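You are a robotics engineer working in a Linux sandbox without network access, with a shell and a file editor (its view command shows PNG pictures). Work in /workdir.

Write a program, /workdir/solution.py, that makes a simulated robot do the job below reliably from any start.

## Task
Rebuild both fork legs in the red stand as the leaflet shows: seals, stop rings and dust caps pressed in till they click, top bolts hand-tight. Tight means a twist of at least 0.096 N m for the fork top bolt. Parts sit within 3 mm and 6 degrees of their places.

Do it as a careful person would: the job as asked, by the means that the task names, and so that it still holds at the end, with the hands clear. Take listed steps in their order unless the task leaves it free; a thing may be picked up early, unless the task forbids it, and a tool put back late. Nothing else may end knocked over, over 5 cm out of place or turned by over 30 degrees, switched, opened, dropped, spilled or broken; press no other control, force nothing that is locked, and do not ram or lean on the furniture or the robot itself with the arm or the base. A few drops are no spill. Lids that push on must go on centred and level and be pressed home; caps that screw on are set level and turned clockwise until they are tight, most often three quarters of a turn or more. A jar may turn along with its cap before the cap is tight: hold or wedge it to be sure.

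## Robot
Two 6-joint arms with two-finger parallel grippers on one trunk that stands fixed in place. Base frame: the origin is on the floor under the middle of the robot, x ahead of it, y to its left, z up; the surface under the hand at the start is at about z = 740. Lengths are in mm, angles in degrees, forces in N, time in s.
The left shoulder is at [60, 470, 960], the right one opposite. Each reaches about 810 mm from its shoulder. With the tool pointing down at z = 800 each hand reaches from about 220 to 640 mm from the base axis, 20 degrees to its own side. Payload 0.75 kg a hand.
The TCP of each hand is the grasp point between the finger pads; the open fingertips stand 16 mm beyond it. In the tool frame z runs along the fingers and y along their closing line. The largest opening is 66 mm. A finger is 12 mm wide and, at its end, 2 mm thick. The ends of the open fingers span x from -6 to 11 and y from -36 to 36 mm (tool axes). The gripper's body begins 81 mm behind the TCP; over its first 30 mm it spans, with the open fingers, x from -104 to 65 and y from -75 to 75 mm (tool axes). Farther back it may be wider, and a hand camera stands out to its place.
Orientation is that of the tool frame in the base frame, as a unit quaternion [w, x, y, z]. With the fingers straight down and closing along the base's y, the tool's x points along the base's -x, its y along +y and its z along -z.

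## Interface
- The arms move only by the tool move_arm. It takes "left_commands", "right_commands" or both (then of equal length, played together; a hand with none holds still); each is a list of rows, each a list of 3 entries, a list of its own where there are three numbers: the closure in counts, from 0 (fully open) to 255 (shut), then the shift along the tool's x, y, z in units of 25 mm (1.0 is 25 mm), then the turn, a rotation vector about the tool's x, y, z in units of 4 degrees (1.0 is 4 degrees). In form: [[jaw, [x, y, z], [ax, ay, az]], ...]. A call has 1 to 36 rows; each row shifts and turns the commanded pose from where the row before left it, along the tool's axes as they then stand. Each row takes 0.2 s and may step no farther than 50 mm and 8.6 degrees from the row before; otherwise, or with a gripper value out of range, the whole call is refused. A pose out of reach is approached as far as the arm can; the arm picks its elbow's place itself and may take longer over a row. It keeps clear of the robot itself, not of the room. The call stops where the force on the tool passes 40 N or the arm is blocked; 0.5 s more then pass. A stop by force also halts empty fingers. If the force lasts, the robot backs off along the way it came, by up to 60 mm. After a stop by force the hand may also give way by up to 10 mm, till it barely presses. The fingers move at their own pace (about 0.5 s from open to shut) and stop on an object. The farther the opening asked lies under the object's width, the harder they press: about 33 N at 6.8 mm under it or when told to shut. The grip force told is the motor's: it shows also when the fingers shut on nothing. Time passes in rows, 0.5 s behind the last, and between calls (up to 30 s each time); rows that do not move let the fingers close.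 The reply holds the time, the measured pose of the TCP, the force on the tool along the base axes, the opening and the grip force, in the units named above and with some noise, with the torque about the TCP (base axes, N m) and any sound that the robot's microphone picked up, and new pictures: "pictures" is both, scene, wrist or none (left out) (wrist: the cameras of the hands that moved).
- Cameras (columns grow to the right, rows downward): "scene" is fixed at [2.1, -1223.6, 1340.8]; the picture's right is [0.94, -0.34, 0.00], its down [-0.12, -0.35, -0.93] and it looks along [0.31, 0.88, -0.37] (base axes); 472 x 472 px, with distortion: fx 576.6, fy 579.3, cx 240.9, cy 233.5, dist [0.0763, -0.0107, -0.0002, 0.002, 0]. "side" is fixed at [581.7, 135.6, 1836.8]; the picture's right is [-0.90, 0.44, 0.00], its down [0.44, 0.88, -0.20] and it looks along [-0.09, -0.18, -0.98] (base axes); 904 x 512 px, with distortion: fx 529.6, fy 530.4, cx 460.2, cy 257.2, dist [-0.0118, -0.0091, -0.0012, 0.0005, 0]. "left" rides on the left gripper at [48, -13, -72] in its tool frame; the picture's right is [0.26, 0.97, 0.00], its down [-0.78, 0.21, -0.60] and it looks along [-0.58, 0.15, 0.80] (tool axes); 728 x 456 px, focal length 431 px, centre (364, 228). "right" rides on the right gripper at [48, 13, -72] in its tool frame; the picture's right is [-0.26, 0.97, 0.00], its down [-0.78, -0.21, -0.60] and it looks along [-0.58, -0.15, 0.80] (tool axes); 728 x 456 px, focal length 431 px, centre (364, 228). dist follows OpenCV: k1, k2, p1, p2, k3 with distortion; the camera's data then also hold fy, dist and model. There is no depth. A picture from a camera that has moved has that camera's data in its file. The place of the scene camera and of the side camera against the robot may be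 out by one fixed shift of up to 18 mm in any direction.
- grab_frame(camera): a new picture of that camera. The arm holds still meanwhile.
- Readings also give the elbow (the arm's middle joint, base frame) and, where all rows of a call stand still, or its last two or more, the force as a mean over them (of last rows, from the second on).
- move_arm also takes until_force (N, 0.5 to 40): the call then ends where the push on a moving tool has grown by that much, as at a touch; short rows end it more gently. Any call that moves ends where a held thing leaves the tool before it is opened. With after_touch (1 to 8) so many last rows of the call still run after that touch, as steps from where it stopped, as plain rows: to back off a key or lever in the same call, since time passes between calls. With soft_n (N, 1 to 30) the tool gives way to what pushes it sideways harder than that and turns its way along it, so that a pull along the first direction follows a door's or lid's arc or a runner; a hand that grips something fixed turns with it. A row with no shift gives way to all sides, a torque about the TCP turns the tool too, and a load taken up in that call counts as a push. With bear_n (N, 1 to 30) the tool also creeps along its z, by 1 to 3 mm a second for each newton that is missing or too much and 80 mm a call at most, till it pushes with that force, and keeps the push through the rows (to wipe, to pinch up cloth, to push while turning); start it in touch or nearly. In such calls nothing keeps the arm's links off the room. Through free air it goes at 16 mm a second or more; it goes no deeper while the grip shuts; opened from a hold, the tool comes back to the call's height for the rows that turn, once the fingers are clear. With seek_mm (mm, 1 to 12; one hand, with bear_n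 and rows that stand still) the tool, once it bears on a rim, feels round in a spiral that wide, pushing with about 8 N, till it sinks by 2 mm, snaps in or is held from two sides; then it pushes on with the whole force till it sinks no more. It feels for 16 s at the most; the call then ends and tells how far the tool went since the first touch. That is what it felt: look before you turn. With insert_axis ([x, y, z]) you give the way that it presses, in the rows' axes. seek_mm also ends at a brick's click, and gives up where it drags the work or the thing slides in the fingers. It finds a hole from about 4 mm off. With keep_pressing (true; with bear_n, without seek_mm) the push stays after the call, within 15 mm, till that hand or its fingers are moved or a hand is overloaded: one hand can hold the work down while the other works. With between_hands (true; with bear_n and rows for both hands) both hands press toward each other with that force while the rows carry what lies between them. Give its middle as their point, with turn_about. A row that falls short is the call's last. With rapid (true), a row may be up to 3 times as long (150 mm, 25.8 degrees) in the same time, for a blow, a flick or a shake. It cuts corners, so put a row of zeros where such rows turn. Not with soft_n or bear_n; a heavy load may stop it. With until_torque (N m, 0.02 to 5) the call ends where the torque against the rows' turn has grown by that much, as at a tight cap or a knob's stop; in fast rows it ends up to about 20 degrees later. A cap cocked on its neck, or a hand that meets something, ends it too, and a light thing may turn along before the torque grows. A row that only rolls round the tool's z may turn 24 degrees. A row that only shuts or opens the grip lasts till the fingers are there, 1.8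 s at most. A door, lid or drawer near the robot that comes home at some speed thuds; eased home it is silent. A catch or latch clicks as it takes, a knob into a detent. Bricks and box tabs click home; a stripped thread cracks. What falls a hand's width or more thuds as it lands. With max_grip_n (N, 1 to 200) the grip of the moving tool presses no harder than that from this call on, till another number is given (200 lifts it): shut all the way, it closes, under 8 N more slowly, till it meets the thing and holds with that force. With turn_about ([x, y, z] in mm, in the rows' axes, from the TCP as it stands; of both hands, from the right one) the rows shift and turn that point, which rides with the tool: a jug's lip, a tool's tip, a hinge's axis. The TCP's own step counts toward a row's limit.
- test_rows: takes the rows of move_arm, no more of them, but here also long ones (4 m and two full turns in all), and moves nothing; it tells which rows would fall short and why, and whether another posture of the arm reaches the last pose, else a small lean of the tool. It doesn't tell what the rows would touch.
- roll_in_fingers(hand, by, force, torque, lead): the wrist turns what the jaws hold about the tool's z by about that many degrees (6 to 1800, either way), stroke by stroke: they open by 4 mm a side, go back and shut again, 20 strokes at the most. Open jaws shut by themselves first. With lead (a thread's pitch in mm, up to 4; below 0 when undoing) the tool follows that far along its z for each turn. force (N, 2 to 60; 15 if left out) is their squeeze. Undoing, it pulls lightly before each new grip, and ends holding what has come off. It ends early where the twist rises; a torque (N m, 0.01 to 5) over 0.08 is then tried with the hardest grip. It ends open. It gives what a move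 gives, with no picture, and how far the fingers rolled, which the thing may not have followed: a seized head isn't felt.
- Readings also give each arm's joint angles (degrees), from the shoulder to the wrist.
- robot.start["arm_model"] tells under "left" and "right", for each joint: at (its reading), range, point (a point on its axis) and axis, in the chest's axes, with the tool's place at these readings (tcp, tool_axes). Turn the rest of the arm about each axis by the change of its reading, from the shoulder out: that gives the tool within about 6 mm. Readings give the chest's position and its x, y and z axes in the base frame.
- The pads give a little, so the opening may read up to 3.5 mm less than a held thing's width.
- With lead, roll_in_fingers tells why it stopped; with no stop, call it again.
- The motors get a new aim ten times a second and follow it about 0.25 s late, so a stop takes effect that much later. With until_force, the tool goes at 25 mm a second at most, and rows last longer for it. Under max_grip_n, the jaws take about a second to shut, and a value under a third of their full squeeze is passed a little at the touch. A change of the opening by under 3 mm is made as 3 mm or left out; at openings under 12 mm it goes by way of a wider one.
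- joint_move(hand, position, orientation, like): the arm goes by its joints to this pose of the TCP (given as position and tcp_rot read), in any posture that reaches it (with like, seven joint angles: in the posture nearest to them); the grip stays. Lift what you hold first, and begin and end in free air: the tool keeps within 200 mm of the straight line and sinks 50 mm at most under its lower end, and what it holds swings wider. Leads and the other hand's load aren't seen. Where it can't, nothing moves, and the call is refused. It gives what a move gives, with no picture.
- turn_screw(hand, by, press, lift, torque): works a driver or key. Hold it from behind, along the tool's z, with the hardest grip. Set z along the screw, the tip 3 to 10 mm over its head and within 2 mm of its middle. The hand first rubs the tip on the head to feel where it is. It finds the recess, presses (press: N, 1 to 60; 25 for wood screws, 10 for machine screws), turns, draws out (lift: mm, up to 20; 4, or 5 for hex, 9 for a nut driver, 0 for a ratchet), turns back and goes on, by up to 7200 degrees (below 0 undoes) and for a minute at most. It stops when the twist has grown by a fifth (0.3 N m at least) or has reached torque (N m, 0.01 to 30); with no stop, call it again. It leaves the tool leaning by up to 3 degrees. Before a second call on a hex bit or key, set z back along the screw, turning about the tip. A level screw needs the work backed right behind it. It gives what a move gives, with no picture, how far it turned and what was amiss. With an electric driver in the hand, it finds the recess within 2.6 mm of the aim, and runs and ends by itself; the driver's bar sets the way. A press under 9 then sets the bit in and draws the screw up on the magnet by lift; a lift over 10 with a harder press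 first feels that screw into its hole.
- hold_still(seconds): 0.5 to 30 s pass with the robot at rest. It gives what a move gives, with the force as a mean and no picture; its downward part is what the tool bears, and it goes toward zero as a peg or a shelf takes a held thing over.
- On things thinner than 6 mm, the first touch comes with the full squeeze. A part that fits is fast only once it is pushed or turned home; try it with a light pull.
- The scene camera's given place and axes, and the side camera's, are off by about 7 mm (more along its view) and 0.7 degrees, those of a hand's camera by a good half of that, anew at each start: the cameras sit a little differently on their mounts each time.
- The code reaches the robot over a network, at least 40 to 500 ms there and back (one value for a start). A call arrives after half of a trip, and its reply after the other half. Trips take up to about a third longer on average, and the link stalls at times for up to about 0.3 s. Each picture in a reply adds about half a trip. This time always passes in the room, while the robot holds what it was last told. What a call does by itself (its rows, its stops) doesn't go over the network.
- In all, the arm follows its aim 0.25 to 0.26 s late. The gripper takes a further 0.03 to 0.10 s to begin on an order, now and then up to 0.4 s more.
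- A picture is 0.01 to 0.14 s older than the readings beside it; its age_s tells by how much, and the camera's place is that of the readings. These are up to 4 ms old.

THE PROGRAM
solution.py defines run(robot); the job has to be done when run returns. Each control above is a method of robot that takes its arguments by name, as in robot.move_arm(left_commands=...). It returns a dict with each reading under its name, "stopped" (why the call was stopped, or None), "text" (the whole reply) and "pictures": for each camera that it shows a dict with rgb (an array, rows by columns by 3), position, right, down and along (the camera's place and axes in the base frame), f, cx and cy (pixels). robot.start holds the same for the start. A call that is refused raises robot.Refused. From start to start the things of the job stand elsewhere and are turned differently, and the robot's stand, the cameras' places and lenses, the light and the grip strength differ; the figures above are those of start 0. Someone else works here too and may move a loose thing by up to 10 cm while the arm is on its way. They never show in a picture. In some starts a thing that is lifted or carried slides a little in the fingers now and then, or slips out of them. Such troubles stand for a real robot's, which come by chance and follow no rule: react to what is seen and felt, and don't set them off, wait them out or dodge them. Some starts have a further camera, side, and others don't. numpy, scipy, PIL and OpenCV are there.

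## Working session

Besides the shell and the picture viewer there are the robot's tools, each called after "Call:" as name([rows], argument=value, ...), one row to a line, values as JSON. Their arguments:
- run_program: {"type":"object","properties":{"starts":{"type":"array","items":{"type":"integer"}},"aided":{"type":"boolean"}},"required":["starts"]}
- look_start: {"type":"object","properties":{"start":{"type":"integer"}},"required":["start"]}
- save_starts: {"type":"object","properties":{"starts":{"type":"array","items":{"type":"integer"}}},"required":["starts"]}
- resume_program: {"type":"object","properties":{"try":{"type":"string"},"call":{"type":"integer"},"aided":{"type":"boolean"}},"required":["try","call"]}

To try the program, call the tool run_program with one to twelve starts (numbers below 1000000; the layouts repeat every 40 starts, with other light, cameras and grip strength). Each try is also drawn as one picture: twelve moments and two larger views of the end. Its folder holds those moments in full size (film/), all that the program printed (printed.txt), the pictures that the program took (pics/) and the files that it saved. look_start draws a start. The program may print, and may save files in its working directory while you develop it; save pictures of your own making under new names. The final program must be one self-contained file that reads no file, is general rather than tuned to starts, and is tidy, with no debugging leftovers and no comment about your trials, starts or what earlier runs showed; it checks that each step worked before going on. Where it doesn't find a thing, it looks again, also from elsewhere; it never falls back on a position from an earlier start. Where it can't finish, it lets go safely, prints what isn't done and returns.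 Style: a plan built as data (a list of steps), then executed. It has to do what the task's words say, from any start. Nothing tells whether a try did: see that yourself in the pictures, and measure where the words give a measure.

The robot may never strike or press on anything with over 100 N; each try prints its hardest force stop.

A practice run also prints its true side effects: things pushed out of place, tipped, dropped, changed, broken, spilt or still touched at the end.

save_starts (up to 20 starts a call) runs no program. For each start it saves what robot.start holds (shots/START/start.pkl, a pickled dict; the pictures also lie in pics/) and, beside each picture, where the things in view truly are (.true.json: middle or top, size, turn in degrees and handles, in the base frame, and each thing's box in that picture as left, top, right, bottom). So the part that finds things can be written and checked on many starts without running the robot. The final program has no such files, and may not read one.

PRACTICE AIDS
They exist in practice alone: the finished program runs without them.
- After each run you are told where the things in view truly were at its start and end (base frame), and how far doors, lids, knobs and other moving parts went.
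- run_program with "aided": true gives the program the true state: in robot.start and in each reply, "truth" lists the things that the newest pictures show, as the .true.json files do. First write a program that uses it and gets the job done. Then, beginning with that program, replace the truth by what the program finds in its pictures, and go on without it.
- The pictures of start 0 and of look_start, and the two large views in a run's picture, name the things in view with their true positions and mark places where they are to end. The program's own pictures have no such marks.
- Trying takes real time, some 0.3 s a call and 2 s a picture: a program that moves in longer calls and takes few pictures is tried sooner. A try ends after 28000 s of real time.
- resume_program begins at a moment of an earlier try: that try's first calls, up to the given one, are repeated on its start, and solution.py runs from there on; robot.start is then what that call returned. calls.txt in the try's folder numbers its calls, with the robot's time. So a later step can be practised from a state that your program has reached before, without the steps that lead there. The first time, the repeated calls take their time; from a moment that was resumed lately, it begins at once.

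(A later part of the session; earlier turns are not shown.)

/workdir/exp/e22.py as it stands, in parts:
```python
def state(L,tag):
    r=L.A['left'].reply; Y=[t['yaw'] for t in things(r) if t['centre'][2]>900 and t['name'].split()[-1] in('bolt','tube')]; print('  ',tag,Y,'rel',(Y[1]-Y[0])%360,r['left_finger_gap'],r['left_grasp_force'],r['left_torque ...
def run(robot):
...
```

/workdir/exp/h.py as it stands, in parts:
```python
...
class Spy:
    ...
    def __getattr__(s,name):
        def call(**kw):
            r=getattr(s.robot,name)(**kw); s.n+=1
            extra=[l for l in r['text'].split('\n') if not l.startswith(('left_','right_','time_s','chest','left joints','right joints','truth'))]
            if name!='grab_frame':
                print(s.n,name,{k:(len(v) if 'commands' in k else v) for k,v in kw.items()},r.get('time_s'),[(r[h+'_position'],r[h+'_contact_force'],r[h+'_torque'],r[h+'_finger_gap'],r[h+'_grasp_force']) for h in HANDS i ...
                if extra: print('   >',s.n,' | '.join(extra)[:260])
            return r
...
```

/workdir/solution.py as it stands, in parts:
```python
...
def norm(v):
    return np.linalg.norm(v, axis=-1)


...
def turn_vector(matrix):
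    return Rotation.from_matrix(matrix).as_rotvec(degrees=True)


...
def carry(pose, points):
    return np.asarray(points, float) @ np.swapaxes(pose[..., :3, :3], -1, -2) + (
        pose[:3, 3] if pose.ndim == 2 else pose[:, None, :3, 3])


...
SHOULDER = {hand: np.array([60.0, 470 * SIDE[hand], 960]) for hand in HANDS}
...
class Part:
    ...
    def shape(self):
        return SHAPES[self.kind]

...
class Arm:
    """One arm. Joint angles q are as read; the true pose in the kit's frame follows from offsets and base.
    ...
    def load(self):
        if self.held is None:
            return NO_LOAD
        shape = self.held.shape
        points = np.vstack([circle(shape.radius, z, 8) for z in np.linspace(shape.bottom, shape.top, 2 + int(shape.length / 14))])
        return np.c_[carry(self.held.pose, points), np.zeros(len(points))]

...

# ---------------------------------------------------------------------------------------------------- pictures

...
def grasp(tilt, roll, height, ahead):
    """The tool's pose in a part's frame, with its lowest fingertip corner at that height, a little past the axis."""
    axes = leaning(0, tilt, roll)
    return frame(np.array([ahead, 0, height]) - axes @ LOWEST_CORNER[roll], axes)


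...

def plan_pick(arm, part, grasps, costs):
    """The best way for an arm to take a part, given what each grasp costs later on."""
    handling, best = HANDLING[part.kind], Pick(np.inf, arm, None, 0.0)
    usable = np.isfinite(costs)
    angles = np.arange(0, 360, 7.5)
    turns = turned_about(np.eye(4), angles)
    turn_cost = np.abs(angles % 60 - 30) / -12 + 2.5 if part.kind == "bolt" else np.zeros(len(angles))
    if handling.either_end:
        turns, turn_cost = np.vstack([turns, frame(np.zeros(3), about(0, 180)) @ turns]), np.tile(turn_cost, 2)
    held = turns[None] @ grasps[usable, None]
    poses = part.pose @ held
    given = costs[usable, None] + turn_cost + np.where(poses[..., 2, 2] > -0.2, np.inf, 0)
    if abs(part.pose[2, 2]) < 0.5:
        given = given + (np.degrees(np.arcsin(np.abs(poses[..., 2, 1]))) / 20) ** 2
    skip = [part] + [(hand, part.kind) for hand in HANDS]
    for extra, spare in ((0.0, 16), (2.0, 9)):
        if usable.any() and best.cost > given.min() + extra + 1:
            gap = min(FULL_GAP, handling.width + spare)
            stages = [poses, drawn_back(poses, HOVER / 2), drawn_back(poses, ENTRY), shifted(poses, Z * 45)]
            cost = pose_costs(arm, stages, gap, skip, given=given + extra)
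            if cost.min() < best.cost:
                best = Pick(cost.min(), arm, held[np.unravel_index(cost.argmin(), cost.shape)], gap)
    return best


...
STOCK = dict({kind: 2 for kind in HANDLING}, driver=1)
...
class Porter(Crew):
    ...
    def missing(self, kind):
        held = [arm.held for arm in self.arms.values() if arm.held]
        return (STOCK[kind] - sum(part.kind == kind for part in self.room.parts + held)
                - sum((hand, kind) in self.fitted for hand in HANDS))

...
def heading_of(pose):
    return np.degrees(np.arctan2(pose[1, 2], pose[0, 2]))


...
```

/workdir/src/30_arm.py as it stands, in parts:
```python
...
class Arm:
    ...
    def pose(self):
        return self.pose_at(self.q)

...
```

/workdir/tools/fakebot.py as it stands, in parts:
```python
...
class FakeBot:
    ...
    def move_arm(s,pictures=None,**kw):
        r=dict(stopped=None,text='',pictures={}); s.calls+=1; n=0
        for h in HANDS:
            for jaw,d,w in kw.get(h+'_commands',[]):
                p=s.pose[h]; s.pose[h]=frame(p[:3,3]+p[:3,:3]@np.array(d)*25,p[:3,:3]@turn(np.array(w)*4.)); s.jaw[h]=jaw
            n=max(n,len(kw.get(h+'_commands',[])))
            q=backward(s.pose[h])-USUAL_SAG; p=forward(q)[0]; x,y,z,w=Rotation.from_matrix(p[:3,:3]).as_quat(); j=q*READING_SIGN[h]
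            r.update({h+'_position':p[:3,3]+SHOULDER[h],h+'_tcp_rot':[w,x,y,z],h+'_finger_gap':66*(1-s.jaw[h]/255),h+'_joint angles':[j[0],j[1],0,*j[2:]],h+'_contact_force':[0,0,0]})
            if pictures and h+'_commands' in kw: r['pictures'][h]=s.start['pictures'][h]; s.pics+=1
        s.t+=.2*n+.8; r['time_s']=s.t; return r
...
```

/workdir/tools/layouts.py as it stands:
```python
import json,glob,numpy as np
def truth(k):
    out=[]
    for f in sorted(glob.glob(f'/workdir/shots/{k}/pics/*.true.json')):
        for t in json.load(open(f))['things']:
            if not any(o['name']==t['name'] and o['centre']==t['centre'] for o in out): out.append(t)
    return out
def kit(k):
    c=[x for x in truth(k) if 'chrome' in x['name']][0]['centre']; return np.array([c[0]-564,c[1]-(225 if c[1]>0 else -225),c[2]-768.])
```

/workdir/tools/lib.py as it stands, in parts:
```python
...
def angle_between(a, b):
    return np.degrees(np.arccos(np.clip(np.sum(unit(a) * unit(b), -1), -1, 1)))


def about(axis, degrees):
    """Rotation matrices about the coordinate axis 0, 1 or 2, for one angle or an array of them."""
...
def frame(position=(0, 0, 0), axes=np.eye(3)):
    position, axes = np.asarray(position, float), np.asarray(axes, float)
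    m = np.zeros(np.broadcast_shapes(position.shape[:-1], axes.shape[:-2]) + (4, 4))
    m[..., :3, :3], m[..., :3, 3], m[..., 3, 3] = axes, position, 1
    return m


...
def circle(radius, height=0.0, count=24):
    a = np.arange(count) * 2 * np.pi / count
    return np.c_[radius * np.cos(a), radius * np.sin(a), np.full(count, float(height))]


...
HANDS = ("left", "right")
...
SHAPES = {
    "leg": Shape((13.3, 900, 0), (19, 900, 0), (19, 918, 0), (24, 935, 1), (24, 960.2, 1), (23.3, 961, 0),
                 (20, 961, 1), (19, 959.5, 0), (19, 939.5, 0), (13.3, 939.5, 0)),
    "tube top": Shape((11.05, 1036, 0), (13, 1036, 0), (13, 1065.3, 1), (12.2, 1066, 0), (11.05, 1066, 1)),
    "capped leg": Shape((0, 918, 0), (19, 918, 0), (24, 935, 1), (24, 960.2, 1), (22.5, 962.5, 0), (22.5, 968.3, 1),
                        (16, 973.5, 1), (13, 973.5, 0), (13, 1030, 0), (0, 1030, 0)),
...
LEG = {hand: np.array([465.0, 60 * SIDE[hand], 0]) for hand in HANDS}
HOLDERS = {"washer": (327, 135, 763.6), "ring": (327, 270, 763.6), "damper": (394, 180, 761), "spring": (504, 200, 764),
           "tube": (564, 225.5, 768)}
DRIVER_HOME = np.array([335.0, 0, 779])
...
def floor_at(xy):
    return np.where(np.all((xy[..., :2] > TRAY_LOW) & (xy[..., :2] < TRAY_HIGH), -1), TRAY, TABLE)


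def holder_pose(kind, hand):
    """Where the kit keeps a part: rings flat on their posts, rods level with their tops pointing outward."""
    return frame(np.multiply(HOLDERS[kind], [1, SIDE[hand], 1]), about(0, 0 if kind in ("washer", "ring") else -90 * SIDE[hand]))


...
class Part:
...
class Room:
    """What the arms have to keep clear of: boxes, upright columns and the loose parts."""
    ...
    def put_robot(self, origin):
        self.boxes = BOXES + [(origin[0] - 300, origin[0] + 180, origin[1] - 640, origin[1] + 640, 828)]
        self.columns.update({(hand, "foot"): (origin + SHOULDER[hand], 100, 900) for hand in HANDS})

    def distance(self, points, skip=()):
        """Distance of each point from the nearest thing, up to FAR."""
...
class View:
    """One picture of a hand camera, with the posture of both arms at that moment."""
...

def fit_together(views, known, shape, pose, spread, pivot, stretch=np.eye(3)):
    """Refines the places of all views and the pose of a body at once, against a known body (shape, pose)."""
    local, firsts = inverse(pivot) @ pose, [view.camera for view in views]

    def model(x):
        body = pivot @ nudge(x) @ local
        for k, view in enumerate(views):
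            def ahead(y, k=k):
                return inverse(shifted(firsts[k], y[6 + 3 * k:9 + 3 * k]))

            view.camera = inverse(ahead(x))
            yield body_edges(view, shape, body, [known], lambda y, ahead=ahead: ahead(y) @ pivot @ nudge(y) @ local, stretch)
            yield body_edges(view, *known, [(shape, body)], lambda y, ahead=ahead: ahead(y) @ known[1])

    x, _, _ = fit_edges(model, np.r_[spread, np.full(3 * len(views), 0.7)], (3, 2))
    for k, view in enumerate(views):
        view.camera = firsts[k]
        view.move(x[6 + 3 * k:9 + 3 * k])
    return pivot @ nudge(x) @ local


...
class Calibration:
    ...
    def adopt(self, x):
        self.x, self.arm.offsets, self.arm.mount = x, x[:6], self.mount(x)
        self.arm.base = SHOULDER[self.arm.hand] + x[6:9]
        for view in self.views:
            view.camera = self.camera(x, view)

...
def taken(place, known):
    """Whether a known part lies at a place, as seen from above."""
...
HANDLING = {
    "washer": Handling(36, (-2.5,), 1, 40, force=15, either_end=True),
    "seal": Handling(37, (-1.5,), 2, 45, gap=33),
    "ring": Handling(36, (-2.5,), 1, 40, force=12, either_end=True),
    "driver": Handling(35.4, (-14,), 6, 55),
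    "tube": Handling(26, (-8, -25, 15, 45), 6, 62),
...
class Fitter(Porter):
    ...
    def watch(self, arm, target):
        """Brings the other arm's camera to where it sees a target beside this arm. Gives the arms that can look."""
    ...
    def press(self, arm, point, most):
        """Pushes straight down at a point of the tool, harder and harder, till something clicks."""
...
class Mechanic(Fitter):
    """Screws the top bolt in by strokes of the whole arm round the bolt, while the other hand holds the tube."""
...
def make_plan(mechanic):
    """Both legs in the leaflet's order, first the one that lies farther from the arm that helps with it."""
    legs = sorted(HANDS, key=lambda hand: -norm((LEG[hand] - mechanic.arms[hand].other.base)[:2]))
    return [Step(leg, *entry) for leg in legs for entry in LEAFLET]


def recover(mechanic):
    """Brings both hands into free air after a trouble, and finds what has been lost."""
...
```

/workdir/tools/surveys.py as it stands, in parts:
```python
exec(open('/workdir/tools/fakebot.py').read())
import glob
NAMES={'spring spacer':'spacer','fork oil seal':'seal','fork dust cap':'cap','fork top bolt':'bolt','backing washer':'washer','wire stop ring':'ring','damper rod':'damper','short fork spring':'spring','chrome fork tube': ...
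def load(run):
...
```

```bash
cd /workdir && ls runs/040_start28/pics | head -4; ls runs/040_start28/pics | wc -l; cat > tools/dryrun.py <<'EOF'
"""logic and reach test without vision or physics"""
exec(open('/workdir/tools/fakebot.py').read())
import collections,traceback
KIND={'spring spacer':'spacer','fork oil seal':'seal','fork dust cap':'cap','fork top bolt':'bolt'}
def parts_of(k):
    d=kit(k); P=[Part(kind,holder_pose(kind,h)) for h in HANDS for kind in HOLDERS]+[Part('driver',frame(DRIVER_HOME))]
    for t in truth(k):
        if t['name'] in KIND:
            c=np.array(t['centre'])-d; R=np.eye(3)
            if t['tilt']>50: R=about(2,t['yaw']+90)@about(1,t['tilt'])
            elif t['tilt']>1: R=about(1,-t['tilt']) if c[0]<400 else about(1,t['tilt'])
            P.append(Part(KIND[t['name']],frame(c,R)))
    rng=np.random.default_rng(k)
    for kind in ('cap','bolt','seal','spacer'):
        while sum(p.kind==kind for p in P)<2:
            c=np.array([rng.uniform(320,480),rng.uniform(-460,-110),0]); c[2]=floor_at(c[:2])-SHAPES[kind].bottom
            r=Room(); r.parts=P
            if r.distance(c[None]+Z*25+circle(30))[0:].min()>16 and not any(taken(c+e,P) for e in circle(32)) and abs(abs(c[1])-385)>32: P.append(Part(kind,frame(c)))
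    return P
class Dry(FakeBot):
    def move_arm(s,**kw):
        r=super().move_arm(**kw)
        for h in HANDS:
            if s.jaw[h]==255: r[h+'_finger_gap']=s.width[h]
        if s.snap: r['text']='heard: snap'; s.snap=False
        return r
def dry(k,verbose=False):
    d=kit(k); bot=Dry(k); bot.width={h:25.3 for h in HANDS}; bot.snap=False; m=Mechanic(bot); t0=time.time(); g=globals(); notes=[]
    for h in HANDS: m.calibrations[h].adopt(np.r_[np.zeros(6),-d-[4,0,0],np.zeros(6)])
    m.room.put_robot(-d); m.room.parts=parts_of(k)
    g['anchor']=lambda *a,**k:True; g['fit_together']=lambda v,kn,s,p,*a:p; g['refit']=lambda v,kind,p,*a,**k:(Part(kind,p),.55)
    View.__init__=lambda s,arm,p:s.__dict__.update(arm=arm,camera=arm.pose@arm.mount)
    m.find_in_hand=lambda *a:True; m.search=lambda *a:None
    grip=m.grip
    def grip2(arm,part): bot.width[arm.hand]=HANDLING[part.kind].width-1; grip(arm,part)
    m.grip=grip2; press=m.press
    def press2(*a): bot.snap=True; press(*a)
    m.press=press2; plan=m.plan_strokes; state={}
    def plan2(arm):
        r=plan(arm); bot.width={arm.hand:18.3,arm.other.hand:25.3}; state['z']=1069.; notes.append('strokes %s tilt %.0f roll %s %d..%d'%(arm.hand[0],angle_between(r[1][:3,2],-Z),r[1][2,0]>0,r[2],r[3])); return r
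    m.plan_strokes=plan2
    def mb(arm,b): state['z']=max(state['z']-.4,1067.5); return frame(LEG[arm.hand]+Z*state['z'],b[:3,:3])
    m.measure_bolt=mb; watch=m.watch
    def watch2(arm,t):
        r=watch(arm,t)
        if len(r)<2: notes.append('unwatched '+arm.hand[0]+'-'+arm.held.kind)
        return r
    m.watch=watch2; move=bot.move_arm; worst=[99,None]
    for step in make_plan(m):
        t=bot.t; c=time.time()
        try:
            for a in step.actions: a(m,step.leg,step.kind)
        except Trouble as e:
            notes.append('%s-%s: %s'%(step.leg[0],step.kind,e))
            if verbose: traceback.print_exc()
            for a in m.arms.values(): a.held=None; a.claims=[]
            recover(m)
        if verbose: print(step.leg,step.kind,'%.0f s, cpu %.1f'%(bot.t-t,time.time()-c))
    print(k,d[:2].astype(int),'sim %.0f calls %d pics %d cpu %.0f'%(bot.t,bot.calls,bot.pics,time.time()-t0),'; '.join(notes),flush=True)
if sys.argv[0].endswith('dryrun.py'):
    for k in sys.argv[1:]:
        if k!='-v': dry(int(k),'-v' in sys.argv)
EOF
OMP_NUM_THREADS=1 timeout 500 python3 tools/dryrun.py -v 0
```

```text
000_left.json
000_left.png
000_right.json
000_right.png
66
left washer 54 s, cpu 1.8
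left seal 134 s, cpu 3.7
left ring 133 s, cpu 4.6
left tube 63 s, cpu 2.3
left cap 96 s, cpu 1.9
left damper 62 s, cpu 1.1
left spring 61 s, cpu 1.8
left spacer 56 s, cpu 1.3
left bolt 156 s, cpu 3.7
right washer 60 s, cpu 2.5
right seal 165 s, cpu 12.2
right ring 146 s, cpu 3.8
right tube 64 s, cpu 3.0
right cap 110 s, cpu 1.8
right damper 55 s, cpu 0.7
right spring 66 s, cpu 1.6
right spacer 81 s, cpu 2.6
right bolt 176 s, cpu 3.2
0 [0 0] sim 1738 calls 639 pics 248 cpu 54 strokes l tilt 55 roll False 3..-117; strokes r tilt 55 roll False 106..-13
```

```bash
cd /workdir && (OMP_NUM_THREADS=1 timeout 2400 python3 tools/dryrun.py $(seq 1 39) > /tmp/dry1.txt 2>&1 &) ; cat > exp/devlog.py <<'EOF'


# ---- dev wrapper: logging, checkpoints, resume
import pickle,time,os,functools,traceback,copy,io
np.set_printoptions(precision=2,suppress=True,linewidth=200)
LOG=open('log.txt','w'); STATE=dict(n=0,t=0,views=0,depth=0,truth=None); RECORD=open('record.pkl','wb'); T0=time.time()
def log(*a): print('%4d %6.0f'%(STATE['n'],STATE['t']),'  '*STATE['depth'],*a,file=LOG,flush=True)
class Spy:
    def __init__(s,robot): s.robot=robot; s.start=robot.start; s.Refused=robot.Refused
    def move_arm(s,**kw):
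        r=s.robot.move_arm(**kw); STATE['n']+=1; STATE['t']=r['time_s']
        if r.get('truth'): STATE['truth']=r['truth']['things'] if isinstance(r['truth'],dict) else r['truth']
        extra=[l for l in r['text'].split('\n') if not l.startswith(('left_','right_','time_s','chest','left joints','right joints','truth'))]
        if extra: log('!!',' | '.join(extra)[:200])
        return r
def brief(x):
    if isinstance(x,Arm): return x.hand
    if isinstance(x,View): return 'v%d'%x.id
    if isinstance(x,Part): return '%s@%s'%(x.kind,brief(x.pose))
    if isinstance(x,Shape): return next((k for k,v in SHAPES.items() if v is x),'shape')
    if isinstance(x,Pick): return 'cost %.1f gap %.0f'%(x.cost,x.gap)+('' if x.grasp is None else ' tilt %.0f roll %d'%(angle_between(x.grasp[:3,2],-Z),180*(x.grasp[2,0]>0)))
    if isinstance(x,np.ndarray):
        if x.shape==(4,4): return '%s^%s'%(x[:3,3].round(1).tolist(),(x[:3,2]*57.3).round(1).tolist())
        return str(x.round(1).tolist()) if x.size<7 else '..'
    if isinstance(x,(float,np.floating)): return '%.2f'%x
    if isinstance(x,(list,tuple)): return '('+' '.join(brief(y) for y in x)+')' if len(x)<5 else '..'
    return str(x)[:24]
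def truth_of(kind,place):
    T=[(np.array(t['centre'])-STATE.get('kit',0),t) for t in STATE['truth'] or [] if kind in t['name'].split()]
    if not T: return ''
    c,t=min(T,key=lambda t:norm(t[0]-place)); return 'TRUE %s tilt %s yaw %s'%(c.tolist(),t['tilt'],t['yaw']) if norm(c-place)<40 else 'TRUE far'
def arm_state(a):
    s='| q %s gap %.1f F %s'%(a.q.round().astype(int).tolist(),a.gap,np.round(a.reply[a.hand+'_contact_force']).astype(int).tolist())
    if a.held: p=a.pose@a.held.pose; s+=' held %s'%brief(p)
    return s
def wrap(owner,name,args=slice(1,None),enter=False,after=None):
    f=owner[name] if isinstance(owner,dict) else getattr(owner,name)
    @functools.wraps(f)
    def g(*a,**k):
        if STATE.get('quiet'): return f(*a,**k)
        head=name+' '+' '.join(brief(x) for x in a[args]); n=STATE['n']
        if enter: log('>',head)
        STATE['depth']+=enter
        try: r=f(*a,**k)
        finally: STATE['depth']-=enter
        if not enter or r is not None or after: log('<' if enter else '',name if enter else head,'->',brief(r),after(a,r,n) if after else '')
        return r
    owner.__setitem__(name,g) if isinstance(owner,dict) else setattr(owner,name,g)
_init=View.__init__
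def init(s,arm,p):
    _init(s,arm,p); s.id=STATE['views']; STATE['views']+=1
    pickle.dump(dict(id=s.id,n=STATE['n'],hand=arm.hand,q=s.q,gap=s.gap,other_q=s.other_q,other_gap=s.other_gap,camera=s.camera,mount=getattr(arm,'mount'),other_tool=arm.other.pose,
        held=arm.held and (arm.held.kind,arm.held.pose.copy()),truth=STATE['truth'],kit=STATE.get('kit'),png=cv2.imencode('.webp',s.rgb,[cv2.IMWRITE_WEBP_QUALITY,97])[1]),RECORD); RECORD.flush()
View.__init__=init
G=globals()
wrap(Arm,'travel',slice(0,1),after=lambda a,r,n:arm_state(a[0])+' miss %s'%(a[0].q-a[1]).round(1).tolist())
wrap(Arm,'glide',slice(0,1),after=lambda a,r,n:'miss %s '%brief(a[0].pose[:3,3]-a[1][:3,3])+arm_state(a[0]))
wrap(Arm,'settle',slice(0,1),after=lambda a,r,n:'%d calls, miss %s'%(STATE['n']-n,brief(carry(a[0].pose,a[2])-carry(a[1],a[2]))))
wrap(Arm,'set_gap',slice(0,2),after=lambda a,r,n:'gap %.1f force %.1f'%(a[0].gap,a[0].reply[a[0].hand+'_grasp_force']))
_fit=fit_body
def fit_body(views,shape,pose,*a,**k):
    r=_fit(views,shape,pose,*a,**k)
    if not STATE.get('quiet'): log('   fit',brief(views),brief(shape),'moved',brief(r[0][:3,3]-pose[:3,3]),'turn %.1f'%norm(turn_vector(r[0][:3,:3]@pose[:3,:3].T)),'share %.2f'%r[1],r[2])
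    return r
wrap(G,'refit',slice(0,2),after=lambda a,r,n:truth_of(a[1],r[0].place))
wrap(G,'plan_pick',slice(0,2))
_spot=spot
def spot(views,kind,*a):
    STATE['quiet']=True
    try: r=_spot(views,kind,*a)
    finally: STATE['quiet']=False
    log('spot',kind,len(views),[brief(x) for x in r if x[1]>.4]); return r
def held_truth(a,r,n):
    arm=a[1][0] if isinstance(a[1],list) else a[1]
    if not arm.held: return ''
    p=arm.pose@arm.held.pose; return 'held %s tip %s %s bases %s'%(brief(p),brief(carry(p,Z*arm.held.shape.bottom)),truth_of(arm.held.kind,p[:3,3]),[brief(x.base-SHOULDER[x.hand]-a[0].calibrations[x.hand].x[6:9]) for x in (arm,arm.other)])
wrap(Mechanic,'gauge',slice(1,2),True,held_truth); wrap(Mechanic,'find_in_hand',slice(1,2),False,held_truth)
for name in 'search take set_down bring_over centre lead_in inspect press start_thread hold_tube'.split(): wrap(Mechanic,name,slice(1,3),True)
for name in 'lower shows_in_place plan_strokes'.split(): wrap(Mechanic,name,slice(1,3))
wrap(Mechanic,'measure_bolt',slice(1,2),after=lambda a,r,n:'yaw %.0f '%np.degrees(np.arctan2(r[1,0],r[0,0]))+truth_of('bolt',r[:3,3]))
wrap(Mechanic,'swing',slice(1,2),after=lambda a,r,n:'heading %.0f gap %.1f tq %s helper gap %.1f'%(heading_of(a[1].pose),a[1].gap,a[1].reply[a[1].hand+'_torque'],a[1].other.gap))
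wrap(G,'recover',slice(0,0),True)
_print=print
def print(*a,**k):
    _print(*a,**k)
    if 'file' not in k: log('PRINT',*a)
class Saver(pickle.Pickler):
    def persistent_id(s,o):
        if isinstance(o,Spy): return 'robot'
        if isinstance(o,type) and o.__name__ in G and G[o.__name__] is o and o.__module__==Arm.__module__: return 'class '+o.__name__
        if isinstance(o,View): return 'none'
def checkpoint(m,index):
    for a in m.arms.values(): a.reply={k:v for k,v in a.reply.items() if k!='pictures'}
    Saver(open('state%d.pkl'%index,'wb')).dump((m,STATE)); log('CHECKPOINT',index,'call',STATE['n'],'real %.0f cpu %.0f'%(time.time()-T0,time.process_time()))
_attempt=attempt; _make_plan=make_plan; _Mechanic=Mechanic
class Finished(BaseException): pass
def attempt(m,step):
    index=STATE['plan'].index((step.leg,step.kind))
    if index<FIRST: return True
    checkpoint(m,index)
    if index>LAST: raise Finished
    log('STEP',index,step.leg,step.kind); return _attempt(m,step)
def make_plan(m):
    plan=_make_plan(m); STATE['plan']=[(s.leg,s.kind) for s in plan]
    for h,c in m.calibrations.items(): log('calibration',h,c.x)
    log('parts',*[brief(p) for p in m.room.parts if p.kind not in HOLDERS],{k:m.missing(k) for k in STOCK if m.missing(k)}); return plan
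_run=run
def run(robot):
    spy=Spy(robot)
    if robot.start.get('truth'):
        T=robot.start['truth']; T=T['things'] if isinstance(T,dict) else T
        for t in T:
            if t['name']=='chrome fork tube' and t['centre'][2]<775 and not RESUME: STATE['kit']=np.array(t['centre'])-[564,225 if t['centre'][1]>0 else -225,768]
    if RESUME:
        class Loader(pickle.Unpickler):
            def persistent_load(s,i): return spy if i=='robot' else None if i=='none' else G[i[6:]]
        m,st=Loader(open('/workdir/runs/%s/state%d.pkl'%(RESUME,FIRST),'rb')).load(); STATE.update(st)
        for c in m.calibrations.values(): c.views=[]
        _Mechanic.take_stock=lambda s:None; G['Mechanic']=lambda r:m
    try: _run(spy)
    except Finished: pass
    except BaseException: log(traceback.format_exc()); raise
    log('END real %.0f cpu %.0f'%(time.time()-T0,time.process_time()))
EOF
cat > tools/build.py <<'EOF'
import glob,sys
def source(upto='99'): return '\n\n'.join(open(f).read() for f in sorted(glob.glob('/workdir/src/*.py')) if f.split('/')[-1][:2]<=upto)
if __name__=='__main__':
    a=sys.argv[1:]
    if a and a[0]=='dev':   # dev [last] [run first]
        text=source()+'\nLAST=%s; RESUME=%r; FIRST=%s\n'%(a[1] if len(a)>1 else 99,a[2] if len(a)>2 else None,a[3] if len(a)>3 else 0)+open('/workdir/exp/devlog.py').read()
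    elif a: text=source('79')+'\n\n'+'\n\n'.join(open(f).read() for f in a)
    else: text=source()
    compile(text,'solution','exec'); open('/workdir/solution.py','w').write(text)
EOF
python3 tools/build.py dev 4
```

```text
(no output)
```

Call:
run_program(starts=[0,22], aided=true)

```text
start 0: the program ran to its end; ended at 1723 s after 661 calls; force stops 1, the hardest at 40 N; side effects: none; picture: runs/041_start0/film.png
truly, at the start (base frame, mm): backing washer middle [327.0, 135.0, 764.0], turned -90.0 degrees; chrome fork tube middle [564.0, 225.0, 768.0], turned 0.0 degrees; damper rod middle [394.0, 180.0, 761.0], turned 0.0 degrees; short fork spring middle [504.0, 200.0, 764.0], turned 0.0 degrees; spring spacer middle [312.0, 63.0, 762.0], turned -65.0 degrees; backing washer middle [327.0, -135.0, 764.0], turned -90.0 degrees; chrome fork tube middle [564.0, -225.0, 768.0], turned -180.0 degrees; damper rod middle [394.0, -180.0, 761.0], turned 180.0 degrees; short fork spring middle [504.0, -200.0, 764.0], turned 180.0 degrees; spring spacer middle [389.0, -430.0, 753.0], turned 122.0 degrees; fork oil seal middle [499.0, 313.0, 754.0], turned -107.0 degrees; wire stop ring middle [327.0, 270.0, 764.0], turned -90.0 degrees; fork dust cap middle [281.0, 209.0, 754.0], turned 61.0 degrees; fork top bolt middle [442.0, 270.0, 761.0], turned -159.0 degrees; fork oil seal middle [277.0, -294.0, 750.0], turned -59.0 degrees; wire stop ring middle [327.0, -270.0, 764.0], turned -90.0 degrees
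truly, at the end (base frame, mm): backing washer middle [463.0, 62.0, 940.0], turned 142.0 degrees; chrome fork tube middle [464.0, 62.0, 936.0], turned 98.0 degrees; damper rod middle [393.0, 181.0, 761.0], turned 0.0 degrees; short fork spring middle [503.0, 201.0, 764.0], turned 0.0 degrees; spring spacer middle [312.0, 64.0, 762.0], turned -65.0 degrees; backing washer middle [327.0, -134.0, 764.0], turned -90.0 degrees; chrome fork tube middle [563.0, -224.0, 768.0], turned -180.0 degrees; damper rod middle [393.0, -179.0, 761.0], turned -180.0 degrees; short fork spring middle [503.0, -199.0, 764.0], turned -180.0 degrees; spring spacer middle [389.0, -430.0, 753.0], turned 122.0 degrees; fork oil seal middle [464.0, 62.0, 947.0], turned -82.0 degrees; wire stop ring middle [464.0, 62.0, 953.0], turned 139.0 degrees; fork dust cap middle [463.0, 60.0, 1070.0], turned -167.0 degrees; fork top bolt middle [441.0, 271.0, 761.0], turned -159.0 degrees; fork oil seal middle [276.0, -294.0, 750.0], turned -59.0 degrees; wire stop ring middle [326.0, -269.0, 764.0], turned -90.0 degrees
left leg, oil seal pressed till it clicks: the seal is no longer in the left hand
left leg, oil seal pressed till it clicks: the driver does not go into its mouth
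left leg, oil seal pressed till it clicks: the seal does not click
left leg, dust cap over the tube and pressed home: the cap is no longer in the left hand
left leg, dust cap over the tube and pressed home: the dust cap does not click
left leg, dust cap over the tube and pressed home: the dust cap does not click
left leg, dust cap over the tube and pressed home: the dust cap does not click
left leg, dust cap over the tube and pressed home: the dust cap does not click
left leg, dust cap over the tube and pressed home: the dust cap does not click

start 22: the program ran to its end; ended at 1084 s after 458 calls; force stops 4, the hardest at 40 N; side effects: fork tube is still touched; picture: runs/041_start22/film.png
truly, at the start (base frame, mm): backing washer middle [477.0, 85.0, 764.0], turned -90.0 degrees; chrome fork tube middle [714.0, 175.0, 768.0], turned 0.0 degrees; damper rod middle [544.0, 130.0, 761.0], turned 0.0 degrees; short fork spring middle [654.0, 150.0, 764.0], turned 0.0 degrees; spring spacer middle [576.0, 248.0, 762.0], turned -78.0 degrees; backing washer middle [477.0, -185.0, 764.0], turned -90.0 degrees; chrome fork tube middle [714.0, -275.0, 768.0], turned -180.0 degrees; damper rod middle [544.0, -230.0, 761.0], turned 180.0 degrees; short fork spring middle [654.0, -250.0, 764.0], turned 180.0 degrees; spring spacer middle [425.0, -426.0, 753.0], turned -172.0 degrees; fork oil seal middle [479.0, -125.0, 754.0], turned -131.0 degrees; wire stop ring middle [477.0, 220.0, 764.0], turned -90.0 degrees; fork dust cap middle [487.0, 22.0, 757.0], turned 118.0 degrees; fork top bolt middle [627.0, 243.0, 761.0], turned 14.0 degrees; fork oil seal middle [599.0, -255.0, 754.0], turned 145.0 degrees; wire stop ring middle [477.0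, -320.0, 764.0], turned -90.0 degrees
truly, at the end (base frame, mm): backing washer middle [477.0, 85.0, 764.0], turned -90.0 degrees; chrome fork tube middle [713.0, 175.0, 768.0], turned 0.0 degrees; damper rod middle [543.0, 130.0, 761.0], turned 0.0 degrees; short fork spring middle [653.0, 150.0, 764.0], turned 0.0 degrees; spring spacer middle [576.0, 248.0, 762.0], turned -78.0 degrees; chrome fork tube middle [614.0, -109.0, 1095.0], turned -29.0 degrees; damper rod middle [543.0, -230.0, 761.0], turned 180.0 degrees; short fork spring middle [653.0, -250.0, 764.0], turned 180.0 degrees; spring spacer middle [425.0, -426.0, 753.0], turned -172.0 degrees; fork oil seal middle [479.0, -125.0, 754.0], turned -131.0 degrees; wire stop ring middle [477.0, 220.0, 764.0], turned -90.0 degrees; fork dust cap middle [487.0, 22.0, 757.0], turned 118.0 degrees; fork top bolt middle [627.0, 243.0, 761.0], turned 14.0 degrees; fork oil seal middle [614.0, -111.0, 947.0], turned 174.0 degrees; wire stop ring middle [614.0, -111.0, 953.0], turned -99.0 degrees; fork dust cap middle [539.0, -401.0, 757.0], turned -141.0 degrees
right leg, tube in, gold end down: the right arm was stopped: stopped in row 3 (right hand): the force on the tool passed its limit at 40 N (the readings are from after the stop); the commanded pose is now the measured one
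right leg, tube in, gold end down: the right arm was stopped: stopped in row 3 (right hand): the force on the tool passed its limit at 40 N (the readings are from after the stop); the commanded pose is now the measured one
right leg, tube in, gold end down: the right arm was stopped: stopped in row 4 (right hand): the force on the tool passed its limit at 40 N (the readings are from after the stop); the commanded pose is now the measured one
right leg, tube in, gold end down: the tube does not go into its mouth
right leg, tube in, gold end down: the tube does not go into its mouth
right leg, tube in, gold end down: the tube does not go into its mouth
```

```bash
cd /workdir; ls; wc -l src/*.py; ls runs | tail -8; wc -l runs/041_start0/log.txt runs/041_start22/log.txt; cat /tmp/dry1.txt | head -100
```

```text
exp
pics
runs
shots
solution.py
src
start0
tools
view
   167 src/10_geometry.py
   101 src/15_shapes.py
    80 src/20_world.py
   271 src/30_arm.py
   237 src/40_vision.py
   150 src/50_calibration.py
   142 src/55_looking.py
   153 src/60_parts.py
   124 src/65_grasps.py
   176 src/70_fetching.py
   265 src/75_fitting.py
   133 src/78_screwing.py
    72 src/80_plan.py
  2071 total
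039_start10
039_start3
040_start10
040_start22
040_start28
040_start3
041_start0
041_start22
  1259 runs/041_start0/log.txt
  1075 runs/041_start22/log.txt
  2334 total
Traceback (most recent call last):
  File "/workdir/tools/dryrun.py", line 52, in dry
    for a in step.actions: a(m,step.leg,step.kind)
                           ~^^^^^^^^^^^^^^^^^^^^^^
  File "<string>", line 2018, in screw_tight
  File "<string>", line 581, in glide
Trouble: the right arm cannot go straight to its goal

During handling of the above exception, another exception occurred:

Traceback (most recent call last):
  File "/workdir/tools/dryrun.py", line 62, in <module>
    if k!='-v': dry(int(k),'-v' in sys.argv)
                ~~~^^^^^^^^^^^^^^^^^^^^^^^^^
  File "/workdir/tools/dryrun.py", line 57, in dry
    recover(m)
    ~~~~~~~^^^
  File "<string>", line 2064, in recover
  File "<string>", line 615, in clear_off
  File "<string>", line 581, in glide
Trouble: the right arm cannot go straight to its goal
```

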